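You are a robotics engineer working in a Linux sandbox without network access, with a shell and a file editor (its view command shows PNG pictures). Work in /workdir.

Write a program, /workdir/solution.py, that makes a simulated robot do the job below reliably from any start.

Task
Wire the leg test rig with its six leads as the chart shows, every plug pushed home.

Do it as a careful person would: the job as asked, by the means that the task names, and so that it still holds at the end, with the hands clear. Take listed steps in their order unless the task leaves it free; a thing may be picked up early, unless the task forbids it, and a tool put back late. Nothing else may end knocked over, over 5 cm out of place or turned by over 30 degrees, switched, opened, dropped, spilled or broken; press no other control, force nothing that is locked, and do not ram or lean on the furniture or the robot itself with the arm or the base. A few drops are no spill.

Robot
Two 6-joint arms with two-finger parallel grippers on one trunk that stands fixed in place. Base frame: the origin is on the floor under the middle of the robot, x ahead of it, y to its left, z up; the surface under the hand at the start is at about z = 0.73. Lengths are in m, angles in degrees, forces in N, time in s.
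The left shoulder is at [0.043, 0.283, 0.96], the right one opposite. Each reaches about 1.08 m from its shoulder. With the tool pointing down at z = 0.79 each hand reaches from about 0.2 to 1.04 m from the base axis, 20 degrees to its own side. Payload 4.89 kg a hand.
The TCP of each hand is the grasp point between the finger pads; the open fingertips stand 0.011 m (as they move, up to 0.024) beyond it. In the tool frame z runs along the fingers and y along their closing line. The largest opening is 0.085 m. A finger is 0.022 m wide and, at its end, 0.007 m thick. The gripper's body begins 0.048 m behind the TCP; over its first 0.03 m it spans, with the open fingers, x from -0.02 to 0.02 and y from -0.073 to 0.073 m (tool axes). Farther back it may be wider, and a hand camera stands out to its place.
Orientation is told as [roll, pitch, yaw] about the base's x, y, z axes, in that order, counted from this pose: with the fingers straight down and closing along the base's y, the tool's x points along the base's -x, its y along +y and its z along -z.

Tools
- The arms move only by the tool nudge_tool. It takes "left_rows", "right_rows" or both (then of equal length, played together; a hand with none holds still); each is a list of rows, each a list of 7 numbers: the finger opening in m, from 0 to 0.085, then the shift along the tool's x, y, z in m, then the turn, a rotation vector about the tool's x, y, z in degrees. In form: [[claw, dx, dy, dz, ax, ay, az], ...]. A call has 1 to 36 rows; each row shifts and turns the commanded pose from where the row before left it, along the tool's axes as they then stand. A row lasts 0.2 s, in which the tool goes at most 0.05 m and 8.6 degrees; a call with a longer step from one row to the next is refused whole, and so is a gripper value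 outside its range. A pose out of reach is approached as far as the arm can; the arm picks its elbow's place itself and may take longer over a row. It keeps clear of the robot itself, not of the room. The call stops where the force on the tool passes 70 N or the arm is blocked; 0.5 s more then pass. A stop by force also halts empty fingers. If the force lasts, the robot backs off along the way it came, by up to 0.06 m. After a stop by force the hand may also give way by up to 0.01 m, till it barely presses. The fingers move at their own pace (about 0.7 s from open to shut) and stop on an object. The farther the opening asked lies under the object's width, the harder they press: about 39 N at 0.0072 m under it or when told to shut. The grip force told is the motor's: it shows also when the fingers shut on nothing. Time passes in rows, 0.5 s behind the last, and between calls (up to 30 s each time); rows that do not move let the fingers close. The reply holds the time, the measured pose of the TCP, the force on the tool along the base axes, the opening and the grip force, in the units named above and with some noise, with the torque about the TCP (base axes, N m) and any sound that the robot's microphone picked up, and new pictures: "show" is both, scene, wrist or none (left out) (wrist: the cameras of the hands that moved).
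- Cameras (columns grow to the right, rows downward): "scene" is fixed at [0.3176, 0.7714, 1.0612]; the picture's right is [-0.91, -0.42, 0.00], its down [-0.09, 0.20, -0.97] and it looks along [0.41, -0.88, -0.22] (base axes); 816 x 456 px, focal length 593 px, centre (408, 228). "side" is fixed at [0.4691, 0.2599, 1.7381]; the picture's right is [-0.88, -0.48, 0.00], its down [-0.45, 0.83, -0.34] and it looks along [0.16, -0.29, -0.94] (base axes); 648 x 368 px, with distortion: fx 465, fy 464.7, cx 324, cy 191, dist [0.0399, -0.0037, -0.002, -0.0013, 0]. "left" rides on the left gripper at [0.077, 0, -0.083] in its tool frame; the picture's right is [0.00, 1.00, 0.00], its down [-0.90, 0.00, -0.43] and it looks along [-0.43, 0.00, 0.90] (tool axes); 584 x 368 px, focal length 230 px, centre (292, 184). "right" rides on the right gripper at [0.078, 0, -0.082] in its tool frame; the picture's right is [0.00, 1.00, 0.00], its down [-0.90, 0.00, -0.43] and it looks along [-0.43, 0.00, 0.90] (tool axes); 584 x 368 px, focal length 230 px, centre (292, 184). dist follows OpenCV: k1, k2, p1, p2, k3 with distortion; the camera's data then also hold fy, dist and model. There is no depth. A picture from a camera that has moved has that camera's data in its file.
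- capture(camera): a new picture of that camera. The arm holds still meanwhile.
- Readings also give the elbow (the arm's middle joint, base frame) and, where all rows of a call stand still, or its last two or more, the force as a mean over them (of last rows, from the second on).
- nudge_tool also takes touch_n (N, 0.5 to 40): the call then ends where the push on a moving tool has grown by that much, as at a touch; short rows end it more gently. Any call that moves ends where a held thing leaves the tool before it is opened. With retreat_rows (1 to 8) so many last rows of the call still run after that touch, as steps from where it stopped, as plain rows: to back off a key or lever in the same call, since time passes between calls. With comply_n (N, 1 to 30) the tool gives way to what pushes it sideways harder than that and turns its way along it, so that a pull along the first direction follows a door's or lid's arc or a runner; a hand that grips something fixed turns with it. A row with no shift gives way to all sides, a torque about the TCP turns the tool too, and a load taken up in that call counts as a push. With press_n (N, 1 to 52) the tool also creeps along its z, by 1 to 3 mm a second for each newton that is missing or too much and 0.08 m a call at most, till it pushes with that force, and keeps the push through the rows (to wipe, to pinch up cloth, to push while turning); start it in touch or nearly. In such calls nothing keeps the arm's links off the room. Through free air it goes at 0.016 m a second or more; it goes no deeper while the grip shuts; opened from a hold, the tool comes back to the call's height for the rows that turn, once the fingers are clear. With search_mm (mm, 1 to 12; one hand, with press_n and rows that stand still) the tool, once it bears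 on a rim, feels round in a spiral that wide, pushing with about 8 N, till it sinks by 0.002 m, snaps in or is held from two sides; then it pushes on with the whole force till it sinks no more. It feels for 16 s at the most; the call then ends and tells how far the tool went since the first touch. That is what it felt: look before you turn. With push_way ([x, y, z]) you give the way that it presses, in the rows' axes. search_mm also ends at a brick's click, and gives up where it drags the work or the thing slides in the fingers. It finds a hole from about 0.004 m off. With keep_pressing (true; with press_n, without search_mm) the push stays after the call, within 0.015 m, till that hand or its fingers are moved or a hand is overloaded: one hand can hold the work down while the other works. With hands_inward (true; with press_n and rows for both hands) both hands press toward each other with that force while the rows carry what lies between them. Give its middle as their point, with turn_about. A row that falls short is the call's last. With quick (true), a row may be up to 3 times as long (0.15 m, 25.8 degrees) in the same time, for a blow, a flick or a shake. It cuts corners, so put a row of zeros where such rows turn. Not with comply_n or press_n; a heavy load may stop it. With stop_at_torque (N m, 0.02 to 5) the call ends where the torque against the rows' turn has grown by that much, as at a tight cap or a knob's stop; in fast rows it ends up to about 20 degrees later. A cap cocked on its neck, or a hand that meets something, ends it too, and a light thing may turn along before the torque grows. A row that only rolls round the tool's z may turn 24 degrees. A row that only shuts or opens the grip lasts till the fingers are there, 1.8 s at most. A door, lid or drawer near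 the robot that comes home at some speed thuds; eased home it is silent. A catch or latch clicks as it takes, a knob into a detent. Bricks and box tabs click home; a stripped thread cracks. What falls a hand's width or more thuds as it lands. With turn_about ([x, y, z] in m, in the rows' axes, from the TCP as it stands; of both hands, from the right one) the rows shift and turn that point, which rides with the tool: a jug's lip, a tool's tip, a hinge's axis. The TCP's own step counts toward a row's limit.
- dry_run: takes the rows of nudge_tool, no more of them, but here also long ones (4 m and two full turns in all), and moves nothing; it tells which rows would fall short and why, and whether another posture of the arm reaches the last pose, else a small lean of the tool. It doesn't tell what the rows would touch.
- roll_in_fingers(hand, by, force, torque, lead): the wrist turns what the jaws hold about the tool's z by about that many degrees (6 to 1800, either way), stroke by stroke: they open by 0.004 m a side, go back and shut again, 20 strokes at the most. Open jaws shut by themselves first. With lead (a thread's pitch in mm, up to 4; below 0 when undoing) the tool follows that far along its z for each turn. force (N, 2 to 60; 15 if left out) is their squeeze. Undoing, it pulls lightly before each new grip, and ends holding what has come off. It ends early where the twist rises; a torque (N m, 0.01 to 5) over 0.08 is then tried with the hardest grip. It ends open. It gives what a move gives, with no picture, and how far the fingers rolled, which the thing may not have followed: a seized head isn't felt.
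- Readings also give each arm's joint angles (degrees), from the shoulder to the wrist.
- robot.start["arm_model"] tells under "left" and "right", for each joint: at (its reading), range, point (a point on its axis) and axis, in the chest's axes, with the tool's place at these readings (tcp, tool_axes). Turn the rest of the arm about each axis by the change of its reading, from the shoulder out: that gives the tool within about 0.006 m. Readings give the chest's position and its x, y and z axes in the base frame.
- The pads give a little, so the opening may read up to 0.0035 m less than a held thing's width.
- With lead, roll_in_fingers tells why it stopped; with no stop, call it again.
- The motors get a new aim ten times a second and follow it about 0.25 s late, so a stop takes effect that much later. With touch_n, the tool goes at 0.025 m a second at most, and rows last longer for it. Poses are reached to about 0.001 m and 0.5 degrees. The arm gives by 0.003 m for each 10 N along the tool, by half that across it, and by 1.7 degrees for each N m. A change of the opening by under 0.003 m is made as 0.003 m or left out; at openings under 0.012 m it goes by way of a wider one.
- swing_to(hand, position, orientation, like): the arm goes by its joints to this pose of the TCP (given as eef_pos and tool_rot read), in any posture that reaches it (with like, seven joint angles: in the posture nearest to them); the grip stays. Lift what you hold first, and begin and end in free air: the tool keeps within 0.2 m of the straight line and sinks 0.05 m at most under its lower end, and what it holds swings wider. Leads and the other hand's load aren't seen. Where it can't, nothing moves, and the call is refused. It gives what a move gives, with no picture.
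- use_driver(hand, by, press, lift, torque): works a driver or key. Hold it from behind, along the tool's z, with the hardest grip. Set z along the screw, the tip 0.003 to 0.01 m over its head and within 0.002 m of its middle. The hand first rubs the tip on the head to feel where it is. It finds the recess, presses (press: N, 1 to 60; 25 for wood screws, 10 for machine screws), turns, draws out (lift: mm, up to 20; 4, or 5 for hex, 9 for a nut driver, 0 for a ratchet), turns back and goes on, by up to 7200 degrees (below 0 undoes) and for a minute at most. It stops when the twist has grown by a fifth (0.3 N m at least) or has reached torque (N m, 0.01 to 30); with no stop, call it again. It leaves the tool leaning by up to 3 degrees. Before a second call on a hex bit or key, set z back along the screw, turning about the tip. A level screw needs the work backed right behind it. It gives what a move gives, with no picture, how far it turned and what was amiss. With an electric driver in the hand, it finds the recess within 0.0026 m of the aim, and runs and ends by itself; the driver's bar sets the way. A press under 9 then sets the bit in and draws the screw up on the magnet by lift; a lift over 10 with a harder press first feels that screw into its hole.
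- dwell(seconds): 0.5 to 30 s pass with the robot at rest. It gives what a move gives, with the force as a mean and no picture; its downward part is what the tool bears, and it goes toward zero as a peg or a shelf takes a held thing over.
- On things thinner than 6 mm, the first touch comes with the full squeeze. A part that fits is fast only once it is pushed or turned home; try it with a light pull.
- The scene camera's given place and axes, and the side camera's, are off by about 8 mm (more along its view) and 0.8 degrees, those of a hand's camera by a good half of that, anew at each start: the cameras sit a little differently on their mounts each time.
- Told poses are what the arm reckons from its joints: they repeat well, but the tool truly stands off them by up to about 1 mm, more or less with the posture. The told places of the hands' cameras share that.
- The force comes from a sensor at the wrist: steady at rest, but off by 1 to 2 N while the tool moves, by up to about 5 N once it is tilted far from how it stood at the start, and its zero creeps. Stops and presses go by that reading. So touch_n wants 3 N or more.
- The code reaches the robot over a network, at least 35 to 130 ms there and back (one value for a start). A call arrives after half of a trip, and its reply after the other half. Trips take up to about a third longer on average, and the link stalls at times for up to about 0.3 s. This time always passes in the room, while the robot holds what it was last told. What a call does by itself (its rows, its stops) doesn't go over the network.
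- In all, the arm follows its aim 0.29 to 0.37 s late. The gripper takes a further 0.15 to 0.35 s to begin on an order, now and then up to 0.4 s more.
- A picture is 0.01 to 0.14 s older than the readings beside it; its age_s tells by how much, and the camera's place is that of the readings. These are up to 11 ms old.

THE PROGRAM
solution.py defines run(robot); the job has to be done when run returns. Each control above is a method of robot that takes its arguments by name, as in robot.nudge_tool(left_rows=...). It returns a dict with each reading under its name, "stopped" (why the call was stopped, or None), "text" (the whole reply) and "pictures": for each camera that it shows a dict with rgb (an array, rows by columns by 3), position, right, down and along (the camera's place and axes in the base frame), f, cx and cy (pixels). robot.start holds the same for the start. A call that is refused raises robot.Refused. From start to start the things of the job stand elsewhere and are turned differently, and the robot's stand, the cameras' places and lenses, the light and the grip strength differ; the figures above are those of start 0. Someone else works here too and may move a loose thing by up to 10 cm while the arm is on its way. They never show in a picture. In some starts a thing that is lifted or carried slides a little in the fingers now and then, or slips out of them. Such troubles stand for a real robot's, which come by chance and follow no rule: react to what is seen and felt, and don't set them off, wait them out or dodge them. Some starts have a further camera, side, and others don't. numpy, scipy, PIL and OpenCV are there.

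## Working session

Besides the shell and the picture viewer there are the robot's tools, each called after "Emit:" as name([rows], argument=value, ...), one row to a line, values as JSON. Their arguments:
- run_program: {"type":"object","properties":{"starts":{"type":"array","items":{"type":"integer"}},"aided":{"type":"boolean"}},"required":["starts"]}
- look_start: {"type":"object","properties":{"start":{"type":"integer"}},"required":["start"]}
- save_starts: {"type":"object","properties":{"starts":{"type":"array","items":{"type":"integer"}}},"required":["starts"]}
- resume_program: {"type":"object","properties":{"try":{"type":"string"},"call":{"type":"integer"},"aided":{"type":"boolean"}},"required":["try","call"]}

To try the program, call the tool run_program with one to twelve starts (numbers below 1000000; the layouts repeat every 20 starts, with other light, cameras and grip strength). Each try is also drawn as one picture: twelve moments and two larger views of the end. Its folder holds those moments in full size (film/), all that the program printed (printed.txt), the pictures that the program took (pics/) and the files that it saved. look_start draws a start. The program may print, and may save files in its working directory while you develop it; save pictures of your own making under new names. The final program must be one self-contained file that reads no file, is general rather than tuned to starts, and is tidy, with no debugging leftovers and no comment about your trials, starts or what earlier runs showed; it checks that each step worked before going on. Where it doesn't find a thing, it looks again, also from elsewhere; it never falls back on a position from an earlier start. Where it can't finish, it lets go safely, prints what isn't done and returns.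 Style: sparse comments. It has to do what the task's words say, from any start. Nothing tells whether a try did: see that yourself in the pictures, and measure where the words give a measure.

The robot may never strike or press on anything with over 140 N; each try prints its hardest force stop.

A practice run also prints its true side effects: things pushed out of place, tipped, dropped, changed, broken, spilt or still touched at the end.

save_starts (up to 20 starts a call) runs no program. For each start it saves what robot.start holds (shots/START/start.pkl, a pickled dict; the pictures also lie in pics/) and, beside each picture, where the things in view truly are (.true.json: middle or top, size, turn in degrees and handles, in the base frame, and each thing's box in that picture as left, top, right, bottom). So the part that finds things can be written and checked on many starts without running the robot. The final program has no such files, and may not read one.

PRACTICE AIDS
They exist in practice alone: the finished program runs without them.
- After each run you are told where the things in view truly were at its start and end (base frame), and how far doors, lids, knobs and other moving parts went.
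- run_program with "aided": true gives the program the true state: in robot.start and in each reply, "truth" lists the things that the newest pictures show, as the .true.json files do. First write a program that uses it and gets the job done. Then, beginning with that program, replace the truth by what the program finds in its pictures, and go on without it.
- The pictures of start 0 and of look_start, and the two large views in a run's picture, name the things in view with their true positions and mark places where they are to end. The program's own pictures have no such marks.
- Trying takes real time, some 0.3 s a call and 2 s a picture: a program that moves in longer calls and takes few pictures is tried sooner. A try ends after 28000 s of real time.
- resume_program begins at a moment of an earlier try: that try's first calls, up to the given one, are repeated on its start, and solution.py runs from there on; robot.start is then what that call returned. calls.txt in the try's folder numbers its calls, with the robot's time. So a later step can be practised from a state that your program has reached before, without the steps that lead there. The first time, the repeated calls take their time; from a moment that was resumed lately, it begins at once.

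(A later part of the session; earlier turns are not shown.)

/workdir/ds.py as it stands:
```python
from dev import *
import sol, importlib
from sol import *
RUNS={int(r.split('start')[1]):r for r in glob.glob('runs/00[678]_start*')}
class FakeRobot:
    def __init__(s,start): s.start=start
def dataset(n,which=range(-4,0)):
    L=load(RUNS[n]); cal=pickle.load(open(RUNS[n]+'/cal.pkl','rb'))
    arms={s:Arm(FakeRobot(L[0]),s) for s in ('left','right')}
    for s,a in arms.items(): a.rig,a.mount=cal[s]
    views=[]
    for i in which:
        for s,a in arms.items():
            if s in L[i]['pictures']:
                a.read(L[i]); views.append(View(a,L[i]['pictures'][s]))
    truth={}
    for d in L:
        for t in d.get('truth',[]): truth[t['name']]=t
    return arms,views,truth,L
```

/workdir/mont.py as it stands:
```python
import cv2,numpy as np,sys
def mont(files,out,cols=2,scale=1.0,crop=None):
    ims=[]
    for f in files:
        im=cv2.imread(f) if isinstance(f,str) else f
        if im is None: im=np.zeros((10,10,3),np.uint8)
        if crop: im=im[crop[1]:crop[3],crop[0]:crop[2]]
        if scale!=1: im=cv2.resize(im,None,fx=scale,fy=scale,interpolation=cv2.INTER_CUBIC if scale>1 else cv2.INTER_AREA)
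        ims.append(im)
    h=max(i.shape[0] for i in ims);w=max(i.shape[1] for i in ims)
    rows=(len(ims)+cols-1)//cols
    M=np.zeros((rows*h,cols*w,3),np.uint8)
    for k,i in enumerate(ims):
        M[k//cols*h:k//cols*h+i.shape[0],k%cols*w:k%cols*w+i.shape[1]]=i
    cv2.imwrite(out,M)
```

```bash
cd /workdir && cat src/60_plan.py src/70_hand.py src/80_run.py src/logger.py
```

```text
RIG_SOLID = with_radius(np.concatenate(
    [lattice([x], np.linspace(*box, int(np.ptp(box) / 0.005) + 1), [z]) for box in BOXES
     for x, z in ((0, 0.03), (0, 0.05), (0, 0.062), (0, BOX_TOP), (0.01, BOX_TOP), (0.02, 0.08), (0.04, 0.08))]
    + [lattice([-0.003], np.arange(RIG_RIGHT - 0.02, RIG_LEFT + 0.025, 0.005), [BOARD_TOP])]), 0.002)

# Ways to grip a plug: the tool's pitch, its shift along the plug, the fingers' play,
# their height over the plug's underside, and how much less each is liked.
GRIPS = np.array([(p, a, o, h, cp + ca + co + ch)
                  for p, cp in ((-10, 0), (-20, 0.15), (0, 0.4), (-30, 0.5))
                  for a, ca in ((-0.002, 0), (-0.007, 0.3))
                  for o, co in ((0.016, 0), (0.009, 0.2))
                  for h, ch in ((0.0015, 0), (0.005, 0.4))])
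BLOCKED = 2.5
BOW_POINTS = 60


def grip_poses(pose):
    """The tool's pose for each of the grips."""
    tilt = -np.degrees(np.arcsin(pose[2, 0]))
    hands = []
    for pitch, along, _, height, _ in GRIPS:
        hand = tool(apply(pose, (along, 0, 0)), heading(pose), np.clip(pitch + tilt, -40, 15))
        corner = 0.011 * abs(hand[2, 0])
        depth = (min(THICK / 2, hand[2, 3]) - height - corner) / -hand[2, 2]
        hands.append(shifted(hand, hand[:3, 2] * (depth - finger_reach(THICK))))
    return np.array(hands)


def clearance(hands, gaps, solid):
    """For each pose of the tool, how far the gripper stays from a solid on its way in."""
    solid = solid[norm(solid[:, :2] - hands[0, :2, 3], axis=1) < 0.16 + np.ptp(hands[:, :2, 3], axis=0).max()]
    x, y, z = np.einsum('nji,nmj->inm', hands[:, :3, :3], solid[:, :3] - hands[:, None, :3, 3])
    up = finger_reach(THICK) - z
    wide = np.interp(up, (0, 0.02, 0.036, 0.042, 0.05, 0.09), (0.0075, 0.0135, 0.0135, 0.029, 0.034, 0.051))
    thick = np.interp(up, (0.036, 0.04, 0.08, 0.095), (0.011, 0.0195, 0.0195, 0.0375))
    body = np.max([abs(x) - thick, abs(y) - wide - np.reshape(gaps, (-1, 1)) / 2, -3 * up], 0)
    camera = np.max([abs(x - 0.08) - 0.02, abs(y) - 0.025, z + 0.075], 0)
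    return (np.minimum(body, camera) - solid[:, 3]).min(1, initial=1)


def hindrance(clear, most=2.5):
    return np.clip((0.004 - clear) / 0.004, 0, most) ** 2


def lead_solid(plug, but=None):
    ends = [p.solid() for p in (plug, plug.mate) if p is not None and p is not but]
    return np.concatenate([with_radius(plug.cable, 0.002)] + ends)


def bow(a, b):
    """The likely course of the cable between two plugs, and how much it is too short for that."""
    t = np.linspace(0, 1, BOW_POINTS)[:, None]
    for handle in np.arange(0.2, 0.045, -0.005):
        points = ((1 - t) ** 2 * (a.tail * (1 + 2 * t) - 3 * t * handle * a.pose[:3, 0])
                  + t ** 2 * (b.tail * (3 - 2 * t) - 3 * (1 - t) * handle * b.pose[:3, 0]))
        excess = norm(np.diff(points, axis=0), axis=1).sum() - CABLE[a.colour]
        if excess < 0:
            break
    points[:, 2:] = np.maximum(points[:, 2:] - 0.012 * np.sin(np.pi * t) ** 2, 0.002)
    return points, max(excess, 0)


def strung(a, b):
    """The solid that a lead would make with its plugs placed so."""
    course = bow(a, b)[0]
    spread = 0.002 + 0.005 * np.sin(np.linspace(0, np.pi, len(course)))
    return np.concatenate([np.c_[course, spread], a.solid(), b.solid()])


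@cache
def wired(pair):
    return strung(*(seat(SOCKET_COLOUR[k], k) for k in pair))


def under_arch(place, pair):
    shape = np.r_[wired(pair)[:BOW_POINTS, :2], SOCKETS[list(pair[::-1]), :2]].astype(np.float32)
    return cv2.pointPolygonTest(shape, tuple(place[:2].tolist()), False) > 0


def left_first(plug):
    """A lead's two plugs, so that the first goes to the left socket without a twist in the cable."""
    a, b = plug, plug.mate
    steps = np.r_[[-a.pose[:3, 0]], np.diff(a.cable[::2], axis=0), [b.pose[:3, 0]]]
    turning = np.degrees(np.diff(np.unwrap(np.arctan2(steps[:, 1], steps[:, 0]))).sum())
    return (a, b) if turning + heading(a.pose) - heading(b.pose) > 0 else (b, a)


class Planner:
    """Finds the order of the leads in which the fingers are least hindered."""

    def __init__(self, plugs, covers):
        self.plugs, self.covers = plugs, covers
        self.leads = [left_first(p) for i, p in enumerate(plugs) if p.mate in plugs[i:]]
        self.strays = [p for p in plugs if p.mate is None]
        self.hands = {p: grip_poses(p.pose) for p in plugs}
        self.hindered, self.left_behind, self.rest = map(cache, (self.hindered, self.left_behind, self.rest))

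    def against(self, plug, solid, most=2.5):
        return hindrance(clearance(self.hands[plug], WIDE[plug.colour] + GRIPS[:, 2], solid), most)

    def hindered(self, plug, by):
        """How each grip on a plug is hindered by the rig, a stray plug, a lying lead or a pair of sockets once wired."""
        if by is None:
            return GRIPS[:, 4] + self.against(plug, RIG_SOLID, 9) + (abs(heading(plug.pose)) / 90) ** 2
        if isinstance(by, Plug):
            return 0 if by is plug else self.against(plug, by.solid())
        return self.against(plug, lead_solid(by[0], plug) if by in self.leads else wired(by))

    def costs(self, plug, things):
        return sum(self.hindered(plug, by) for by in (None, *self.strays, *things))

    def pairs_for(self, lead):
        seated = {p.socket for p in lead} - {None}
        taken = {p.socket for p in self.plugs if p not in lead}
        return [pair for pair in CHART if SOCKET_COLOUR[pair[0]] == lead[0].colour
                and seated <= set(pair) and not taken & set(pair)]

    def step(self, lead, pair, done):
        """The cost of wiring a lead next, and the plug and socket to begin with."""
        others = [dict(done).get(other, other) for other in self.leads if other != lead]
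        if lead[0].socket == pair[1] or lead[1].socket == pair[0]:
            pair = pair[::-1]
        ends = [(plug, k) for plug, k in zip(lead, pair) if plug.socket is None]
        arches = [p for _, p in done] + [tuple(p.socket for p in other) for other in self.leads
                                         if all(p.socket is not None for p in other)]
        cost = sum(norm(plug.place - SOCKETS[k]) * 3 for plug, k in ends)
        cost += sum(1.5 for other in others if other in self.leads and (other[0], lead[0]) in self.covers)
        cost += sum(0.7 if arch[0] < k < arch[1] else 2 for plug, k in ends for arch in arches if under_arch(plug.place, arch))
        ways = []
        for plug, k in ends:
            way = self.costs(plug, others + [lead]).min()
            if len(ends) == 2:
                way += min((self.costs(plug.mate, others) + self.left_behind(plug, k)).min(), 2 * BLOCKED)
            ways.append((cost + way, plug, k))
        return min(ways, key=lambda way: way[0])

    def left_behind(self, plug, k):
        """How the grips on a plug's mate are hindered once the plug is in a socket."""
        first, mate = seat(plug.colour, k), plug.mate
        solid = strung(first, mate)[:-len(mate.solid())]
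        solid = solid[norm(solid[:, :3] - mate.tail, axis=1) > 0.012]
        return self.against(mate, solid) + bow(first, mate)[1] / 0.03

    def rest(self, done):
        """The cheapest way to wire the leads that are not done: its cost and its steps."""
        best = None
        for lead in self.leads:
            if lead in dict(done) or all(p.socket is not None for p in lead):
                continue
            for pair in self.pairs_for(lead):
                if pair not in dict(done).values():
                    cost, plug, k = self.step(lead, pair, done)
                    later, steps = self.rest(done | {(lead, pair)})
                    cost += later + 0.3 * len(done) * any(p.socket is not None for p in lead)
                    if best is None or cost < best[0]:
                        best = cost, [(plug, k, pair, round(cost - later, 1))] + steps
        return best or (0, [])

    def grip(self, plug, without=None, more=()):
        """The best grip on a plug as things lie, and its cost."""
        costs = self.costs(plug, [lead for lead in self.leads if lead != without] + list(more))
        return costs.argmin(), costs.min()

    def free_place(self, plug):
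        """The nearest place for a plug that is clear of the other leads and of all arches to come."""
        others = [lead_solid(lead[0]) for lead in self.leads if plug not in lead]
        others += [p.solid() for p in self.strays + [plug.mate] if p not in (plug, None)]
        arches = [pair for pair in CHART if plug.colour == YELLOW or SOCKET_COLOUR[pair[0]] != plug.colour]
        solid = np.concatenate(others + [wired(pair) for pair in arches] + [RIG_SOLID])
        tree = cKDTree(solid[:, :2])
        places = lattice(np.arange(-0.27, -0.04, 0.01), plug.place[1] + np.arange(-0.14, 0.141, 0.01), [THICK / 2])
        best = np.inf, None
        for place in places[np.argsort(norm(places - plug.place, axis=1))]:
            cost = norm(place - plug.place) * 8
            if cost > best[0]:
                break
            moved = Plug(plug.colour, frame(place))
            hand = grip_poses(moved.pose)[:1]
            cost += hindrance(clearance(hand, WIDE[plug.colour] + GRIPS[0, 2], solid)[0] - 0.008, 4)
            cost += hindrance(tree.query(moved.solid()[:, :2])[0].min() - 0.004) / 2
            cost += sum(2 for pair in arches if under_arch(place, pair))
            if cost < best[0] and plug.mate is not None:
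                cost += bow(moved, plug.mate)[1] / (0.04 if plug.mate.socket is None else 0.002)
            best = min(best, (cost, moved.pose), key=lambda choice: choice[0])
        return best[1]

    def next_move(self):
        """The plug to take next, and the socket for it or a place out of the way."""
        steps = self.rest(frozenset())[1]
        if not steps:
            return None, None
        plug, k, pair, _ = steps[0]
        lead = next(lead for lead in self.leads if plug in lead)
        for later, *_ in steps[1:]:
            for other in (later, later.mate):
                if (other.socket is None and self.grip(other)[1] < BLOCKED
                        and self.grip(other, lead, [pair])[1] > BLOCKED):
                    return other, self.free_place(other)
        return plug, k
HOVER, CARRY = 0.115, 0.063


def drawn_back(hand, z):
    """The tool's pose, moved along its own axis to a height."""
    return shifted(hand, hand[:3, 2] * (z - hand[2, 3]) / hand[2, 2])


def flattened(pose):
    """A plug that lies nearly flat on the table lies quite flat."""
    if abs(pose[2, 0]) < 0.07 and pose[2, 3] < 0.0087:
        return frame((*pose[:2, 3], THICK / 2), heading(pose))
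    return pose


class Grip:
    """One plug in one hand, from taking it to letting it go."""

    def __init__(self, arm, plug):
        self.arm, self.plug, self.colour = arm, plug, plug.colour
        self.opening = WIDE[plug.colour] + 0.012
        self.held = self.seen = None

    @property
    def holding(self):
        return abs(self.arm.gap - WIDE[self.colour]) < 0.0013

    @property
    def pose(self):
        return self.arm.pose @ self.held

    def hand_for(self, pose):
        return pose @ inverse(self.held)

    def move(self, *poses, **options):
        return self.arm.move(*map(self.hand_for, poses), **options)

    def take(self, grip):
        """Looks whether the plug is still there and shuts the fingers on it."""
        arm, pose = self.arm, self.plug.pose
        self.opening = arm.claw = WIDE[self.colour] + GRIPS[grip, 2]
        view = arm.look(drawn_back(grip_poses(pose)[grip], HOVER))
        if self.plug.socket is None:
            pose, match = fit_plug(self.colour, flattened(pose), [view], (0.003, 0.003, 0.0003, 0.01, 0.01, 0.1))
            print('  hover', round(match, 2), ((pose - self.plug.pose)[:3, 3] * 1000).round(1))
            if match < 0.55 * self.plug.match or norm(pose[:3, 3] - self.plug.place) > 0.006:
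                return False
            pose = flattened(pose)
        hand = grip_poses(pose)[grip]
        arm.move(drawn_back(hand, hand[2, 3] + 0.03))
        reply = arm.move(hand, touch_n=6)
        print('  down', reply['stopped'] is not None, ((arm.pose - hand)[:3, 3] * 1000).round(1), arm.force)
        if norm(arm.pose[:3, 3] - hand[:3, 3]) < 0.003:
            arm.claw = 0
            arm.move()
            view = arm.look()
            print('  gap', arm.gap, arm.force)
            if self.holding:
                self.find_in_hand(view, pose)
                return True
        self.let_go()
        return False

    def find_in_hand(self, view, pose):
        # The fingers have centred the plug and set it square; its place along them is open.
        local = inverse(view.hand) @ pose
        held = np.eye(4)
        held[:3, :3] = Rotation.from_euler('y', np.arctan2(-local[2, 0], local[0, 0])).as_matrix()
        held[[0, 2], 3] = local[[0, 2], 3]
        pose, match = fit_plug(self.colour, view.hand @ held, [view], (0.002, 0.001, 0.0001, 0.002, 0.002, 0.002))
        self.held = held @ frame(((inverse(view.hand @ held) @ pose)[0, 3], 0, 0))
        self.seen = self.sight(view, self.held)[0]
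        print('  held', round(match, 2), ((inverse(view.hand @ held) @ pose)[:3, 3] * 1000).round(1))

    def sight(self, view, guess):
        pose, match = fit_plug(self.colour, view.hand @ guess, [view], (0.0015, 0.001, 0.0015, 0.003, 0.06, 0.003))
        return inverse(view.hand) @ pose, match

    def has_slid(self, view):
        now, match = self.sight(view, self.seen)
        points = plug_parts(self.colour)[0]
        before, after = (view.project(apply(view.hand @ held, points)) for held in (self.seen, now))
        print('  slid', round(match, 2), abs(after - before)[:, 1].max().round(1), ((inverse(self.seen) @ now)[:3, 3] * 1000).round(1),
              'y', (now[1, 3] * 1000).round(2))
        return match < 0.3 or abs(after - before)[:, 1].max() > 3.5

    def carry(self, goal):
        """Lifts the plug over all else to a pose; stops if its cable pulls or the plug is lost."""
        start = self.arm.aimed
        lifted = drawn_back(start, start[2, 3] + max(CARRY - (start @ self.held)[2, 3], 0)) @ self.held
        clear = shifted(lifted, (min(0, -0.04 - lifted[0, 3]), 0, 0))
        reply = self.move(lifted, clear, shifted(goal, (0, 0, CARRY - goal[2, 3])), goal, touch_n=10)
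        print('  carry', reply['stopped'], self.arm.gap, self.arm.force)
        return not reply['stopped'] and self.holding

    def put_down(self, goal):
        """Lays the plug on the table, or on what lies there, and lets go."""
        self.carry(shifted(goal, (0, 0, 0.02)))
        if self.holding:
            here = self.arm.aimed
            lowest = drawn_back(here, 0.0015 + finger_reach(THICK) * -here[2, 2] + 0.011 * abs(here[2, 0]))
            self.arm.move(shifted(here, (0, 0, lowest[2, 3] - here[2, 3])), touch_n=4)
        self.let_go()

    def let_go(self):
        self.arm.claw = self.opening
        self.arm.move()
        self.arm.move(drawn_back(self.arm.aimed, max(HOVER, self.arm.aimed[2, 3])))

    def socket_shift(self, view, k):
        """How far the socket, seen between the fingers, lies to the side of where it is expected."""
        pin = lattice((0, BODY / 2 + PIN[self.colour]), (-0.006, 0.006), (-0.004, 0.004))
        parts = [apply(view.hand, p) for p in gripper_parts(view.gap)[:2]] + [apply(view.hand @ self.held, pin)]
        score = socket_match(view, k, 0.003, view.cover(parts))
        shift, match = (np.zeros(3), 0) if score is None else peak(score)
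        print('  socket', round(match, 2), (shift * 1000).round(2))
        return shift[1] if match > 0.7 else 0

    def push(self, home):
        """Pushes the plug along its axis; tells whether it clicked and how far it stands out."""
        reply = self.move(shifted(home, (-0.006, 0, 0)), step=0.0015, touch_n=9)
        out = home[0, 3] - self.pose[0, 3]
        print('  push1', reply['stopped'] is not None, round(out * 1000, 1), self.arm.force)
        if out < PIN[self.colour] - 0.002:
            reply = self.move(shifted(home, (0.0025, 0, 0)), step=0.0012, touch_n=26)
            print('  push2', reply['stopped'] is not None, reply.get('heard'), ((home - self.pose)[:3, 3] * 1000).round(1), self.arm.force)
        return 'snap' in str(reply.get('heard')), home[0, 3] - self.pose[0, 3]

    def ease_off(self):
        self.arm.move(shifted(self.arm.aimed, (self.arm.force[0] * 0.00013, 0, 0)))

    def plug_in(self, k):
        """Takes the plug to a socket and pushes it home; tells whether it clicked."""
        arm, home = self.arm, seat(self.colour, k).pose
        ready = shifted(home, (-PIN[self.colour] - 0.004, 0, 0))
        eye = apply(inverse(self.held), (0.077, 0, -0.083))
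        waiting = shifted(ready, (0.002 - 0.01 * (0.027 - eye[0]) / eye[2], 0, 0))
        if self.carry(waiting):
            view = arm.look()
            if self.holding and not self.has_slid(view):
                side = self.socket_shift(view, k)
                for dy, dz in ((0, 0), (0.0012, 0), (-0.0012, 0), (0, 0.002), (0, -0.002)):
                    shift = (0, side + dy, dz)
                    self.move(shifted(ready, shift))
                    arm.settle(self.hand_for(shifted(ready, shift)))
                    print('  ready', ((shifted(ready, shift) - self.pose)[:3, 3] * 1000).round(2), arm.force)
                    clicked, out = self.push(shifted(home, shift))
                    if clicked or out < PIN[self.colour] - 0.004:
                        self.ease_off()
                        self.let_go()
                        return clicked
                    self.move(shifted(ready, shift))
        return None
PARKED = {'left': tool((-0.2, 0.12, 0.22)), 'right': tool((-0.2, -0.76, 0.22))}


def wire(arms):
    plugs, clicked = [], set()
    for _ in range(26):
        plugs, covers = survey(arms, plugs)
        planner = Planner(plugs, covers)
        plug, goal = planner.next_move()
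        print('scene', len(plugs), [(p.socket, round((p.place[0] + BODY / 2) * 1000, 1), round(p.match, 2)) for p in plugs if p.socket is not None], 'clicked', sorted(clicked))
        if plug is None:
            return
        grip, cost = planner.grip(plug)
        print('MOVE', COLOURS[plug.colour], plug.place.round(3), round(heading(plug.pose)), '->', goal if np.isscalar(goal) else goal[:3, 3].round(3), GRIPS[grip], round(cost, 1),
              ['%s%d:%.1f' % ('RBGY'[p.colour], k, c) for p, k, _, c in planner.rest(frozenset())[1]])
        arm, idle = arms[::-1] if plug.colour == YELLOW else arms
        move({idle: [PARKED[idle.side]], arm: [tool((-0.1, MIDDLE[arm.side], 0.17))]})
        hold = Grip(arm, plug)
        if not hold.take(grip):
            continue
        if np.isscalar(goal):
            result = hold.plug_in(goal)
            if result:
                clicked.add(goal)
            if result is not None:
                continue
            goal = planner.free_place(plug)
        if hold.holding:
            hold.put_down(goal)
        else:
            hold.let_go()


def run(robot):
    arms = Arm(robot, 'left'), Arm(robot, 'right')
    if locate_rig(arms) and calibrate(arms):
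        wire(arms)
    move({arm: [PARKED[arm.side]] for arm in arms})
import pickle, time, traceback, builtins


class Logged:
    def __init__(self, robot):
        self.robot, self.start, self.Refused, self.n = robot, robot.start, robot.Refused, 0
        self.keep('start', {}, robot.start)

    def keep(self, name, args, r):
        d = {k: v for k, v in r.items() if k not in ('pictures', 'arm_model')}
        d.update(call=name, args=args, n=self.n, pictures={})
        STATE.update(n=self.n, clock=r.get('clock'))
        if r.get('heard') and r['heard'] not in ('snap', ['snap']):
            print('  HEARD', r['heard'])
        for c, p in r.get('pictures', {}).items():
            q = dict(p)
            q['png'] = cv2.imencode('.png', q.pop('rgb')[..., ::-1])[1]
            d['pictures'][c] = q
        with open('log.pkl', 'ab') as f:
            pickle.dump(d, f)

    def __getattr__(self, name):
        def call(**args):
            r = getattr(self.robot, name)(**args)
            self.n += 1
            self.keep(name, args, r)
            return r
        return call


STATE = {}


def print(*a):
    with open('out.txt', 'a') as f:
        f.write('%4d %4d ' % (STATE['n'], STATE['clock']) + ' '.join(map(str, a)) + '\n')


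_run, _read_scene = run, read_scene


def read_scene(views, earlier):
    plugs, sure = _read_scene(views, earlier)
    with open('scenes.pkl', 'ab') as f:
        pickle.dump(dict(n=STATE['n'], count=len(views) // 2, sure=sure, cal={v.arm.side: (v.arm.rig, v.arm.mount) for v in views},
                         plugs=[dict(vars(p), mate=plugs.index(p.mate) if p.mate else None) for p in plugs]), f)
    if not sure:
        print('UNSURE', [sum(p.colour == c for p in plugs) for c in range(4)], [round(getattr(p, 'trace', 0)) for p in plugs])
    return plugs, sure


def run(robot):
    np.set_printoptions(suppress=True, legacy='1.25')
    try:
        _run(Logged(robot))
    except Exception:
        print(traceback.format_exc())
        raise
```

```bash
cd /workdir && ls runs && cat dev.py sc.py && head -120 runs/009_start0/out.txt
```

```text
002_start0
003_start0
004_start0
005_start0
006_start0
006_start19
006_start7
007_start1
007_start10
007_start11
007_start12
007_start13
007_start2
007_start3
007_start4
007_start5
007_start6
007_start8
007_start9
008_start14
008_start15
008_start16
008_start17
008_start18
009_start0
009_start17
009_start3
009_start6
import pickle,cv2,numpy as np,glob,json
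from scipy.spatial.transform import Rotation as Rot
from mont import mont
np.set_printoptions(precision=4,suppress=True,linewidth=160)
def load(run):
    if not run.startswith('runs/'): run=glob.glob('runs/'+run+'*')[0]
    L=[]
    with open(run+'/log.pkl','rb') as f:
        while True:
            try: d=pickle.load(f)
            except EOFError: break
            for c,p in d.get('pictures',{}).items():
                if 'png' in p: p['rgb']=cv2.imdecode(p.pop('png'),1)[...,::-1].copy()
            L.append(d)
    return L
def proj(p,X):
    d=np.asarray(X)-p['position']; z=d@p['along']
    return np.stack([p['cx']+p['f']*(d@p['right'])/z,p['cy']+p['f']*(d@p['down'])/z],-1)
from ds import *
import sys
PAL=[(60,60,240),(240,130,40),(60,200,40),(20,210,240)]
def scenes(run):
    if not run.startswith('runs/'): run=glob.glob('runs/'+run)[0]
    out=[]
    with open(run+'/scenes.pkl','rb') as f:
        while True:
            try: d=pickle.load(f)
            except EOFError: break
            ps=[]
            for q in d['plugs']:
                p=Plug(q['colour'],q['pose']); p.__dict__.update(q); ps.append(p)
            for p in ps: p.mate=None if p.mate is None else ps[p.mate]
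            d['plugs']=ps; out.append(d)
    return out
def draw(plugs,label='',S=0.7,y0=0.12,y1=-0.76,x1=-0.31):
    im=np.zeros((int(-x1*1000*S)+6,int((y0-y1)*1000*S),3),np.uint8)
    def px(p): p=np.asarray(p); return np.int32(np.stack([(y0-p[...,1])*1000*S,-p[...,0]*1000*S+5],-1)*8)
    for k in range(12): cv2.circle(im,tuple(px(SOCKETS[k]).tolist()),20,PAL[SOCKET_COLOUR[k]],-1,shift=3)
    segs=[]
    for p in plugs:
        col=PAL[p.colour]; w=WIDE[p.colour]/2
        poly=px(apply(p.pose,[(-TAIL,0,0),(-.014,-.004,0),(-.014,-w,0),(.014,-w,0),(.014,-.002,0),(.014+PIN[p.colour],0,0),(.014,.002,0),(.014,w,0),(-.014,w,0),(-.014,.004,0)]))
        segs.append((p.place[2],'p',poly,col,p.socket is not None))
        for a,b in zip(p.cable[:-1],p.cable[1:]): segs.append((a[2],'c',px([a,b]),col,a[2]>0.015))
    for z,kind,poly,col,hi in sorted(segs,key=lambda s:s[0]):
        if kind=='p':
            cv2.fillPoly(im,[poly],col if hi else tuple(c*0.6 for c in col),cv2.LINE_AA,3)
        else: cv2.polylines(im,[poly],False,col if hi else tuple(c*0.6 for c in col),2 if hi else 1,cv2.LINE_AA,3)
    cv2.putText(im,label,(3,im.shape[0]-6),0,0.5,(255,255,255),1); im[-1]=90; im[:,-1]=90
    return im
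def views_at(L,d,calls=None):
    arms={s:Arm(FakeRobot(L[0]),s) for s in ('left','right')}
    for s,a in arms.items(): a.rig,a.mount=d['cal'][s]
    vs=[]
    for i in calls if calls is not None else range(d['n']-d['count']+1,d['n']+1):
        for s,a in arms.items():
            if s in L[i]['pictures']: a.read(L[i]); vs.append(View(a,L[i]['pictures'][s]))
    return vs
if __name__=='__main__':
    S=scenes(sys.argv[1]); kw={}
    for a in sys.argv[2:]:
        if a=='L': kw=dict(y1=-0.42)
        elif a=='R': kw=dict(y0=-0.25)
        else: lo,hi=map(int,a.split('-')); S=[d for d in S if lo<=d['n']<=hi]
    mont([draw(d['plugs'],str(d['n'])+('' if d['sure'] else '?'),**kw) for d in S],'v/a.png',4 if kw else 3)
  13   34 scene 12 [] clicked []
  13   34 MOVE green [-0.028 -0.234  0.007] -2 -> [-0.09  -0.294  0.006] [-10.      -0.002    0.016    0.0015   0.    ] 0.0 ['R0:1.1', 'B1:2.2', 'G5:6.2', 'Y9:0.8', 'Y10:0.9', 'Y7:1.2']
  15   47   hover 0.81 [ 0.3 -0.1 -0.9]
  17   50   down False [0.  0.  0.1] [-0.29980639  0.10057897  0.2       ]
  19   52   gap 0.0132 [-0.29980639  0.10057897  0.2       ]
  19   52   held 0.77 [ 0.2 -1.2 -0. ]
  20   60   carry None 0.0132 [ 0.09961371 -0.20019268  0.9       ]
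  28   77 scene 12 [] clicked []
  28   77 MOVE red [-0.085  0.03   0.007] 28 -> 0 [-10.      -0.002    0.016    0.0015   0.    ] 0.1 ['R0:1.0', 'B4:2.6', 'G2:1.1', 'Y9:0.8', 'Y10:0.9', 'Y7:1.2']
  30   88   hover 0.81 [ 0.1  0.3 -0.8]
  32   91   down False [ 0.5 -0.3  0. ] [0.20096489 0.49961296 0.6       ]
  34   94   gap 0.0128 [ 0.29999944 -0.00057916  0.7       ]
  34   94   held 0.85 [ 0.3 -0.7  0. ]
  35  101   carry None 0.0132 [0.  0.  0.6]
  36  102   slid 0.64 0.3 [ 0.3 -0.5 -0.4] y -1.18
  36  102   socket 0.96 [0.   0.29 0.38]
  40  106   ready [-0.09 -0.43 -0.11] [-0.09942066  0.30019249  0.        ]
  41  108   push1 False 7.6 [-4.99419912  3.00964701  1.        ]
  46  113   ready [0.8  0.49 0.24] [0.20077184 0.39961315 0.1       ]
  47  115   push1 False 7.6 [-2.90115291 -0.59440037  0.3       ]
  52  121   ready [-0.01 -0.22 -0.69] [-0.39961315  0.20077184 -0.1       ]
  53  123   push1 False 7.5 [-4.99284776  3.70964571  0.3       ]
  54  125   push2 False snap [ 0.2 -1.8 -0.1] [-8.29129719  4.51601493  2.5       ]
  62  141 scene 12 [(0, 0.0, 0.82)] clicked [0]
  62  141 MOVE red [-0.036 -0.061  0.007] 26 -> 3 [-10.      -0.002    0.016    0.0015   0.    ] 0.2 ['R3:0.6', 'Y9:0.8', 'B4:2.6', 'G2:1.1', 'Y10:0.9', 'Y7:1.2']
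  64  153   hover 0.78 [ 0.4  0.4 -0.1]
  66  156   down False [-0.1 -0.3 -0.1] [0.10115813 0.59980583 1.1       ]
  68  159   gap 0.0128 [0.20135099 0.69961259 0.8       ]
  68  159   held 0.65 [ 0.2 -0.6  0. ]
  69  168   carry None 0.0128 [0.50038517 0.19903437 0.4       ]
  70  169   slid 0.83 0.6 [ 0.8 -0.5 -0.3] y -1.19
  70  169   socket 0.99 [0.   0.05 0.37]
  74  174   ready [0.3 0.1 0.1] [ 0.00135136  0.6999987  -0.1       ]
  75  176   push1 False 8.0 [-4.99439217  2.9096472   1.6       ]
  80  181   ready [-0.51 -0.13  0.2 ] [0.00077221 0.39999925 0.        ]
  81  183   push1 False 7.4 [-4.69902598  0.50907251  1.        ]
  82  185   push2 False snap [ 0.7 -0.  -0.1] [-8.2972818   1.41602071  1.9       ]
  90  203 scene 12 [(0, 0.0, 0.81), (3, -0.6, 0.89)] clicked [0, 3]
  90  203 MOVE blue [-0.223 -0.322  0.006] -51 -> 4 [-10.     -0.002   0.016   0.005   0.4  ] 0.7 ['B4:2.2', 'G2:1.1', 'Y9:0.8', 'Y10:0.9', 'Y7:1.2']
  92  217   hover 0.8 [-0.5  0.2  0.9]
  94  220   down False [-0.1  0.2  0.2] [-0.19884132  0.60038499  0.4       ]
  96  223   gap 0.0128 [-0.09864845  0.70019175  0.3       ]
  96  223   held 0.75 [ 0.6 -1.5  0. ]
  97  235   carry None 0.0128 [ 0.39961315 -0.20077184  0.4       ]
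  98  236   slid 0.85 1.9 [-0.3  0.4 -1. ] y -1.1
  98  236   socket 0.97 [0.   0.16 0.11]
 102  240   ready [0.19 0.36 0.41] [ 0.09942066 -0.30019249  0.        ]
 103  243   push1 False 7.9 [-5.4949704   2.61061302  1.        ]
 104  245   push2 False None [ 2.7 -0.8 -0.1] [-12.99495642   2.62509192   3.        ]
 112  263 scene 12 [(0, -0.1, 0.83), (3, -0.8, 0.9), (4, -4.4, 0.92)] clicked [0, 3]
 112  263 MOVE blue [-0.095 -0.171  0.007] 23 -> 1 [-10.      -0.002    0.016    0.0015   0.    ] 6.3 ['B1:7.4', 'G2:1.1', 'Y10:0.9', 'Y9:0.8', 'Y7:1.2']
 114  274   hover 0.77 [ 0.2  0.3 -0.5]
 116  277   down True [-0.  -0.2  8. ] [ 0.49922686 -0.40096451  2.7       ]
 123  292 scene 12 [(0, -0.2, 0.81), (3, -1.0, 0.75), (4, -4.4, 0.87)] clicked [0, 3]
 123  292 MOVE blue [-0.092 -0.172  0.007] 22 -> 1 [-10.      -0.002    0.016    0.0015   0.    ] 6.3 ['B1:7.4', 'G2:1.1', 'Y9:0.8', 'Y10:0.9', 'Y7:1.2']
 125  304   hover 0.77 [ 0.6  0.4 -0.3]
 127  308   down True [ 0.  -1.1  7.1] [ 0.49980602 -0.10096507  2.8       ]
 134  323 scene 12 [(0, -0.1, 0.83), (3, -0.8, 0.87), (4, -4.5, 0.92)] clicked [0, 3]
 134  323 MOVE blue [-0.089 -0.172  0.007] 21 -> 1 [-10.      -0.002    0.016    0.0015   0.    ] 6.3 ['B1:7.4', 'G2:1.1', 'Y9:0.8', 'Y10:0.9', 'Y7:1.2']
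 136  335   hover 0.77 [ 0.3  0.5 -0.3]
 138  338   down False [ 0.6 -0.   1.6] [ 2.59767853 -1.20501712  4.3       ]
 140  341   gap 0.0132 [ 4.59477902 -2.70887536  4.        ]
 140  341   held 0.28 [ 0.4 -1.3  0. ]
 141  347   carry stopped in row 5 (left hand): the force on the tool changed by as much as was asked; the commanded pose now lies on the row's line, as far along as the tool got 0.0132 [ 3.78898895 -5.70732536 -1.7       ]
 142  349   carry stopped in row 3 (left hand): the force on the tool changed by as much as was asked; the commanded pose now lies on the row's line, as far along as the tool got 0.0132 [ 5.58840644 -6.01079973 -1.5       ]
 143  351   HEARD pop
 150  366 scene 12 [(0, 0.0, 0.83), (4, -4.7, 0.93)] clicked [0, 3]
 150  366 MOVE red [-0.019 -0.193  0.006] -28 -> 3 [-30.     -0.002   0.016   0.005   0.9  ] 1.0 ['R3:1.1', 'B1:1.3', 'G2:1.1', 'Y10:0.9', 'Y9:0.8', 'Y7:1.2']
 152  379   hover 0.76 [-0.1 -0.3  0. ]
 154  382   down False [-0.1  0.6  0.4] [-0.89845391  0.80173598  0.7       ]
 156  385   gap 0.0132 [-0.99845372  0.80192903  0.6       ]
 156  385   held 0.68 [ 0.3 -1.4  0. ]
 157  391   carry None 0.0132 [0.0003861  0.19999963 0.9       ]
 158  392   slid 0.73 0.8 [-0.1  0.2 -0.3] y -1.22
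 158  392   socket 0.99 [0.   0.02 0.12]
 162  396   ready [-0.44  0.34  0.07] [-0.79941935  0.30154386  0.4       ]
 163  398   push1 False 6.8 [-3.39651873  1.80656042  0.8       ]
 164  401   push2 False None [ 2.6 -0.5 -0.6] [-16.29379196   3.23146152   2.9       ]
 172  418 scene 12 [(0, -0.3, 0.84), (3, -5.2, 0.84), (4, -4.7, 0.92)] clicked [0, 3]
 172  418 MOVE blue [-0.065 -0.129  0.007] 23 -> 1 [-10.      -0.002    0.016    0.0015   0.    ] 0.1 ['B1:2.5', 'G2:1.1', 'Y10:0.9', 'Y9:0.8', 'Y7:1.2']
 174  430   hover 0.81 [ 0.5  0.5 -0.4]
 176  433   down False [-0.7  0.2 -0.1] [ 0.09980676 -0.10019287  0.9       ]
 178  435   gap 0.0132 [-0.10038592 -0.19980658  0.8       ]
 178  435   held 0.76 [ 0.3 -0.5  0. ]
 179  442   carry None 0.0128 [ 0.0984554  -0.80019156  0.4       ]
 180  444   slid 0.65 0.2 [ 0.2 -0.5  0. ] y -1.03
 180  444   socket 0.92 [0.   0.03 0.39]
 184  448   ready [ 0.65  0.21 -0.15] [-0.40057841 -0.29922723  0.1       ]
 185  451   push1 False 8.5 [-5.99477641  2.71157809  1.1       ]
 186  453   push2 False None [ 2.1 -1.3 -0.4] [-8.59284105  3.71659558  1.6       ]
 194  469 scene 12 [(0, -0.3, 0.82), (3, -5.3, 0.83), (1, -0.5, 0.75), (4, -4.9, 0.89)] clicked [0, 3]
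 194  469 MOVE green [-0.09  -0.295  0.007] -13 -> 2 [-10.      -0.002    0.009    0.0015   0.2   ] 0.2 ['G2:1.1', 'Y10:0.9', 'Y9:0.8', 'Y7:1.2']
 196  481   hover 0.81 [-0.2 -0.1 -0.1]
 198  484   down False [-0.8 -0.3 -0.2] [0.0003861  0.19999963 0.9       ]
 200  486   gap 0.0132 [0.10038592 0.19980658 1.3       ]
 200  486   held 0.82 [ 0.3 -1.5 -0. ]
 201  497   carry None 0.0128 [ 0.19999963 -0.0003861   0.8       ]
 202  498   slid 0.69 0.5 [ 0.3  0.2 -0.6] y -1.23
 202  498   socket 0.93 [0.   0.19 0.19]
 206  503   ready [ 0.74 -0.14  0.11] [ 0.19999963 -0.0003861   0.2       ]
 207  505   push1 False 7.9 [-3.09516792  2.50597995 -2.2       ]
 208  508   push2 False None [ 3.  -0.7 -0.1] [-15.09147757   4.42914266   3.4       ]
 216  524 scene 12 [(0, -0.2, 0.79), (3, -5.3, 0.86), (1, -0.8, 0.88), (4, -5.0, 0.92), (2, -1.1, 0.89)] clicked [0, 3]
 216  524 MOVE green [-0.082 -0.32   0.007] -47 -> 5 [-10.      -0.002    0.016    0.0015   0.    ] 0.3 ['G5:0.5', 'Y10:0.9', 'Y9:0.8', 'Y7:1.2']
 218  536   hover 0.8 [-0.1  0.2 -0.7]
 220  539   down False [-0.2 -0.2 -0.1] [-0.49922686  0.40096451  0.3       ]
 222  542   gap 0.0132 [-0.19942047  0.30038555  0.8       ]
 222  542   held 0.62 [-0.1 -1.4 -0. ]
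 223  548   carry None 0.0132 [ 0.49961296 -0.20096489  0.4       ]
 224  549   slid 0.85 2.0 [-0.4  0.3 -0.6] y -1.1
 224  549   socket 0.98 [ 0.    0.05 -0.19]
 228  553   ready [-0.03  0.25 -0.22] [0.20019268 0.09961371 0.        ]
 229  556   push1 True 11.7 [-0.7988402  0.6015433  0.8      ]
 230  559   push2 False snap [-0.9 -1.   0. ] [-7.78859539  5.91504706  1.6       ]
 238  576 scene 12 [(0, -0.3, 0.83), (3, -5.0, 0.84), (1, -0.5, 0.89), (4, -4.8, 0.94), (2, -0.7, 0.89), (5, -0.1, 0.95)] clicked [0, 3, 5]
 238  576 MOVE yellow [-0.066 -0.49   0.007] -31 -> 9 [-10.      -0.002    0.016    0.0015   0.    ] 0.1 ['Y9:0.8', 'Y7:1.2', 'Y10:0.9']
 240  589   hover 0.81 [ 0.1 -0.3 -0.3]
 242  592   down False [ 0.2 -0.  -0.9] [0.89856782 1.2010728  0.1       ]
 244  595   gap 0.016 [0.69904514 0.80083449 0.5       ]
 244  595   held 0.63 [0.3 0.5 0. ]
```

View /workdir/start0/pics/000_side.png

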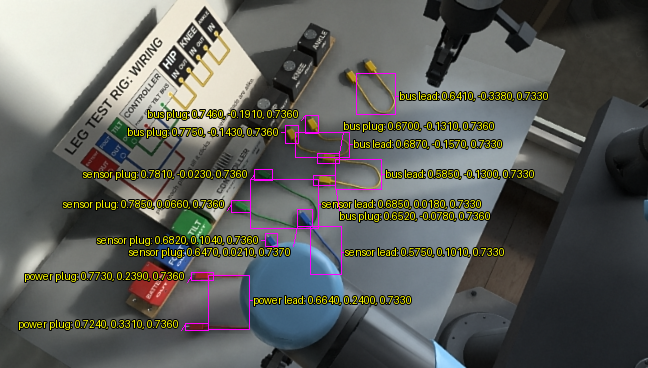

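```bash
cd /workdir && for r in 0 3 6 17; do echo == $r; grep -E "MOVE|slid|socket|ready|push|held" runs/009_start$r/out.txt | awk '/MOVE/{printf "\n%s %s %s | ", $1, $4, ""; next} /held/{printf "held %s %s %s | ", $5,$6,$7; next} /slid/{printf "y %s | ", $NF; next} /socket/{printf "sock %s %s %s | ", $6,$7,$8; next} /ready/{next} /push1/{next} /push2/{$1="";$2="";$3=""; printf "%s ", $0}' | sed -E 's/([0-9]\.[0-9])[0-9]+/\1/g' | tail -14; done
```

```text
== 0
90 blue  | held [ 0.6 -1.5 | y -1.1 | sock 0.1 0.1]  |    False None [ 2.7 -0.8 -0.1] [-12.9 2.6 3. ] 
112 blue  | 
123 blue  | 
134 blue  | held [ 0.4 -1.3 | 
150 red  | held [ 0.3 -1.4 | y -1.2 | sock 0.0 0.1]  |    False None [ 2.6 -0.5 -0.6] [-16.2 3.2 2.9 ] 
172 blue  | held [ 0.3 -0.5 | y -1.0 | sock 0.0 0.3]  |    False None [ 2.1 -1.3 -0.4] [-8.5 3.7 1.6 ] 
194 green  | held [ 0.3 -1.5 | y -1.2 | sock 0.1 0.1]  |    False None [ 3. -0.7 -0.1] [-15.0 4.4 3.4 ] 
216 green  | held [-0.1 -1.4 -0. | y -1.1 | sock 0. 0.0 -0.1] |    False snap [-0.9 -1. 0. ] [-7.7 5.9 1.6 ] 
238 yellow  | held [0.3 0.5 0. | y 0.3 | sock 0. -0.1 -0.1] |    False snap [ 0.4 0.7 -0.3] [-7.8 -1.9 1.5 ] 
260 yellow  | held [-0. 1. -0.] | y 0.6 | sock 0. -0.0 -0.1] |    False snap [-0.1 0.7 0.2] [-7.3 -1.4 1.8 ] 
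282 yellow  | held [0.1 0.5 0. | y 0.4 | sock 0. -0.2 -0.0] |    False snap [0.2 0.7 0.3] [-7.7 -0.8 2. ] 
304 yellow  | held [0.3 0.4 0. | y 0.7 | sock 0. -0.1 -0.1] |    False snap [0.1 0.5 0.4] [-8.8 0.1 1.8 ] 
326 yellow  | held [-0.2 0.8 -0. | y 0.6 | sock 0. -0.3 -0.4] |    False snap [0.4 0.5 0.1] [-7.7 -2.2 1.4 ] 
348 yellow  | held [ 0. 0.6 | y 0.5 | sock 0. -0.2 -0.0] |    False None [ 2.6 -0.4 -0. ] [-14.2 -1.9 3.3 ] == 3
13 blue  | held [ 0.7 0. | y 0.1 | sock 0.0 0.4]  |    False snap [0.7 0.5 0.1] [-9.5 0.9 3.2 ] 
35 blue  | held [ 0.2 0.1 | y 0.2 | sock 0. 0.0 -0.1] |    False snap [-0.1 0.6 -0.1] [-9.4 0.2 3.6 ] 
57 red  | held [ 0.3 0.8 | y 0.2 | sock 0. -0. 0.0] | 
102 yellow  | held [-0.2 -0.9 0. | y -1.0 | sock 0. 0.0 -0.1] |    False snap [ 0.5 -0.6 -0. ] [-9.2 1.4 0.9 ] 
124 yellow  | held [-0.1 -0.5 0. | y -0.7 | sock 0. 0.1 -0.2] |    False snap [-0.2 -0.6 -0.1] [-8.7 1.1 2.1 ] 
146 green  | held [-0.2 -0. -0. | y 0.3 | sock 0. 0.0 -0.1 |    False snap [0.5 0.3 0. ] [-9.0 -0.4 1.1 ] 
168 green  | held [ 2.6 -0.3 | y -0.2 | 
185 green  | held [ 0.2 -0.2 | y 0.1 | sock 0.0 0.0]  |    False None [ 3.2 0.3 -0.2] [-14.7 -1.0 2.9 ] 
207 red  | held [-0.1 0.1 -0. | y 0.0 | sock 0. -0.1 0.0] |    False snap [ 0.4 0.2 -0.2] [-8.4 -0.1 2.3 ] 
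229 red  | held [ 0.5 -0.2 | y 0.2 | sock 0.1 0.1 ] |    False None [ 2.7 -0.6 -0.3] [-16.2 0.8 5.2 ] 
261 yellow  | held [-0.5 -0.3 0. | y -0.6 | sock 0.1 0.0]  |    False snap [-0.3 -0.5 0. ] [-8.1 1.1 -1.2 ] 
283 yellow  | held [-0.3 -0.8 -0. | y -0.5 | sock 0. 0.3 -0.0] |    False snap [-0.1 -0.4 -0.4] [-7.8 1.5 0.7 ] 
305 yellow  | held [-0. -0.7 0. | y -0.7 | sock 0.2 0.1]  |    False snap [-0.2 -0.7 0.3] [-8.8 1.7 1.8 ] 
327 yellow  | held [-0.3 0.2 -0. | y -0.5 | sock 0.2 0.0]  |    False snap [ 0.8 -0.2 0. ] [-8.4 3.0 0.4 ] == 6

13 yellow  | held [ 0.5 -0.1 | y -0.5 | sock 0. -0.1 -0.2] |    False snap [-0.5 -0.6 0.1] [-7.0 0.4 -0.3 ] 
35 yellow  | held [ 0.2 -0.7 | y -0.3 | sock 0. -0.1 0.0] |    False None [ 2.5 -0.8 -0. ] [-14.3 0.7 3. ] 
57 green  | held [-0. -0.5 0. | y -0.1 | sock 0. -0.0 0.2] |    False snap [-0.1 0. 0.1] [-7.7 2.0 2.8 ] 
79 blue  | held [ 0.5 -0.7 | 
94 green  | held [-0. 0.3 0. | y 0.1 | sock 0. -0.1 0.1] |    False snap [-0.1 -0.3 -0.2] [-7.2 -1.2 2.3 ] 
116 red  | held [0.4 0.3 0. | y 0.0 | sock 0. -0.0 0.2] |    False None [ 2.8 -0.3 -0.3] [-14.9 1.6 4.6 ] 
138 red  | held [0.1 0.9 0. | y 0.2 | sock 0.1 0.1]  |    False snap [-0.2 0.1 -0.1] [-7.3 1.4 0.4 ] 
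160 blue  | held [ 0.4 -0.2 | y 0.2 | sock 0.1 0.2]  |    False snap [-0.2 0.2 0.1] [-7.6 0.7 0.8 ] 
182 blue  | held [-0.1 0.8 -0. | y 0.0 | sock 0. -0.2 -0.0] |    False snap [ 0.3 -0.4 -0.6] [-6.8 1.4 0. ] 
204 yellow  | held [ 0.8 -0.3 | y -0.2 | sock 0. 0.1 -0.0] |    False snap [ 0.6 -0.1 -0.1] [-8.0 3.3 0.3 ] 
226 yellow  | held [ 0.5 -0.3 | y -0.4 | sock 0. -0.2 -0.2 |    False snap [-0.2 -0.8 0. ] [-9.7 1.2 3.3 ] 
248 yellow  | held [ 0.2 -0.1 | y -0.3 | sock 0. 0.2]  |    False snap [-0.7 -0.3 0.4] [-6.9 1.5 -1.6 ] 
270 yellow  | held [-0.2 -0.6 -0. | y -0.5 | sock 0. -0.0 0.2] |    False None [ 2.8 -0.3 -0. ] [-13.9 1.4 1.6 ] == 17

13 green  | held [0.2 1.5 0. | y 1.7 | sock 0. 0.3 -0.2 |    False snap [0.5 1.5 0. ] [-7.8 -3.3 1.7 ] 
34 green  | held [ 0.2 1.6 | y 1.2 | sock 0. -0.0 0.3] |    False snap [ 0.3 1.3 -0.1] [-8.1 -3.8 1.1 ] 
56 blue  | held [0.2 1.3 0. | y 1.5 | sock 0. 0.1 -0.1] |    False snap [ 0.2 1.6 -0.1] [-8.0 -2.1 1.7 ] 
78 blue  | held [-0.2 0.8 0. | y 1.2 | sock 0.1 0.3]  |    False None [ 2.5 1.3 -0.2] [-13.5 -2.1 2.2 ] 
100 red  | held [0.3 1.3 0. | y 1.5 | sock 0.3 0.3]  |    False None [ 3.3 1.6 -0.2] [-15.7 -0.9 2.9 ] 
122 red  | held [0.1 0.8 0. | y 1.2 | sock 0. -0. -0.2] |    False None [ 2.9 1.4 -0.2] [-14.0 -1.0 4. ] 
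144 yellow  | held [-0.2 -0.3 -0. | y -0.7 | sock 0. 0.0 -0.1] |    False snap [ 0.1 -0.5 0. ] [-8.1 -1.0 1.1 ] 
166 yellow  | held [0.6 0.2 0. | y -0.3 | sock 0.1 0.0]  |    False snap [-0.5 -0.4 0.3] [-7.8 -1.9 1.4 ] 
186 yellow  | held [0.4 0.4 0. | y -0.0 | sock 0.2 0.1]  |    False None [ 2.5 -0.3 -0.1] [-7.7 0.6 -3.1 ] 
208 yellow  | held [0.9 0.7 0. | y 0.1 | sock 0. 0.2 -0.1 |    False None [ 2.8 -0.1 -0. ] [-15.2 -2.4 4.3 ] 
230 yellow  | held [ 0.3 -0.6 | y -0.7 | sock 0. -0. 0.2] |    False snap [-0.3 -0.2 0. ] [-7.1 0.3 2.7 ] 
251 yellow  | held [-0.5 -0.2 0. | y -0.5 | sock 0. -0.0 -0.2] |    False snap [ 0.4 -0.2 -0.1] [-7.4 -0.7 3.7 ] 
```

```bash
cd /workdir && awk '$1>=57 && $1<=102' runs/009_start3/out.txt | cut -c1-170 | head -24; echo; awk '$1>=168 && $1<=186' runs/009_start3/out.txt | cut -c1-200; echo; awk '$1>=79 && $1<=95' runs/009_start6/out.txt | cut -c1-200; ls runs/009_start6 runs/009_start6/film | head -40
```

```text
  57  133 scene 12 [(1, -1.3, 0.9), (4, -0.7, 0.92)] clicked [1, 4]
  57  133 MOVE red [-0.082 -0.018  0.006] -35 -> 3 [-10.      -0.002    0.016    0.0015   0.    ] 0.1 ['R3:1.2', 'Y11:0.3', 'Y6:0.4', 'G5:1.2', 'Y8:1.4']
  59  146   hover 0.75 [-0.1 -0.1  0.7]
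  61  149   down False [-0.2  0.1 -0.8] [-0.00115081 -1.49999956  0.3       ]
  63  152   gap 0.0132 [-0.00107408 -1.39999959  0.6       ]
  63  152   held 0.57 [ 0.3  0.8 -0. ]
  64  164   carry None 0.0129 [-1.00061347 -0.79923256  0.3       ]
  65  165   slid 0.76 0.7 [ 0.2 -0.5  0. ] y 0.25
  65  165   socket 0.99 [ 0.   -0.    0.07]
  69  169   ready [ 0.39 -0.08  0.21] [-0.30015335 -0.19976978 -0.6       ]
  70  171   push1 False 7.6 [-5.70114913 -1.4956265   1.        ]
  73  174   ready [ 0.05  0.16 -0.1 ] [-0.60053687 -0.69953947 -0.4       ]
  74  176   push1 False 7.8 [-5.80237662 -3.09554931 -0.2       ]
  79  182   ready [0.47 0.56 0.24] [-0.50038345 -0.49961625 -0.4       ]
  80  184   push1 False 7.7 [-5.49861741  1.80421909  0.4       ]
  85  189   ready [ 0.35  0.59 -0.5 ] [ 0.09907933 -1.20007637  0.        ]
  86  191   push1 False 7.8 [-5.30015188 -0.19593376 -2.4       ]
  91  196   ready [ 0.05  0.05 -0.1 ] [-0.50061362 -0.79961616  0.2       ]
  92  198   push1 True 8.3 [-2.1000761  -0.09838884  2.1       ]
  94  210   carry None 0.0129 [-0.7003834  -0.49946281  0.3       ]
 102  227 scene 12 [(1, -1.0, 0.72), (4, -0.4, 0.92)] clicked [1, 4]
 102  227 MOVE yellow [-0.04  -0.391  0.007] 12 -> 6 [-10.      -0.002    0.016    0.0015   0.    ] 0.0 ['Y6:0.4', 'Y11:0.3', 'R3:1.3', 'G5:1.3', 'Y8:1.4']

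 168  379 scene 12 [(1, -0.6, 0.9), (4, -0.3, 0.91), (5, -0.7, 0.95), (6, -0.4, 0.8), (7, 1.4, 0.75)] clicked [1, 4, 5, 6, 7]
 168  379 MOVE green [-0.125 -0.209  0.007] 44 -> 2 [-30.      -0.007    0.016    0.0015   0.8   ] 5.4 ['G2:6.5', 'R3:1.3', 'Y11:0.3', 'Y8:1.4']
 170  392   hover 0.64 [ 0.4  0.8 -0.2]
 172  395   down False [ 0.3 -0.6  0.1] [-1.39938583  0.80107385  1.5       ]
 174  398   gap 0.0132 [-2.39892521  1.40184088  0.5       ]
 174  398   held 0.73 [ 2.6 -0.3  0. ]
 175  408   carry None 0.0132 [-1.79946243  0.70138076  0.7       ]
 176  409   slid 0.25 0.7 [0.2 0.2 0.3] y -0.2
 177  418   carry None 0.0132 [-2.20015279 -0.19831209  1.1       ]
 185  435 scene 12 [(1, -1.2, 0.89), (4, -1.2, 0.93), (5, -1.4, 0.94), (6, -0.9, 0.82), (7, 1.3, 0.66)] clicked [1, 4, 5, 6, 7]
 185  435 MOVE green [-0.162 -0.219  0.007] 50 -> 2 [-10.      -0.002    0.016    0.0015   0.    ] 0.3 ['G2:0.9', 'R3:1.3', 'Y11:0.3', 'Y8:1.4']

  79  185 scene 12 [(2, 0.7, 0.87), (8, -0.1, 0.78), (9, -4.3, 0.93)] clicked [2, 8]
  79  185 MOVE blue [-0.148 -0.186  0.006] 38 -> [-0.19  -0.216  0.006] [-30.     -0.007   0.009   0.005   1.4  ] 2.1 ['G5:0.1', 'R0:1.1', 'B1:6.9', 'Y7:0.5', 'Y10:0.8']
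  81  198   hover 0.76 [ 0.4 -0.2  0. ]
  83  201   down False [-0.8  0.2 -0.5] [ 1.39995929 -0.20028479 -1.2       ]
  85  203   gap 0.0128 [ 1.19999998 -0.00024411 -1.3       ]
  85  203   held 0.73 [ 0.5 -0.7  0. ]
  86  209   carry None 0.0132 [ 1.89983722 -0.80038649 -0.8       ]
  94  228 scene 12 [(2, 0.7, 0.88), (8, -0.6, 0.76), (9, -4.3, 0.94)] clicked [2, 8]
  94  228 MOVE green [-0.026 -0.294  0.006] -16 -> 5 [-20.      -0.002    0.016    0.0015   0.15  ] 0.2 ['G5:0.3', 'R0:1.1', 'B1:1.2', 'Y7:0.5', 'Y10:0.8']
runs/009_start6:
calls.txt
film
film.png
log.pkl
out.txt
pics
printed.txt
scenes.pkl
solution.py

runs/009_start6/film:
00_0s.png
01_25s.png
02_59s.png
03_83s.png
04_117s.png
05_160s.png
06_223s.png
07_288s.png
08_359s.png
09_449s.png
10_564s.png
11_699s.png
```

```bash
cd /workdir && python3 sc.py 009_start0 L 0-240
```

```text
(no output)
```

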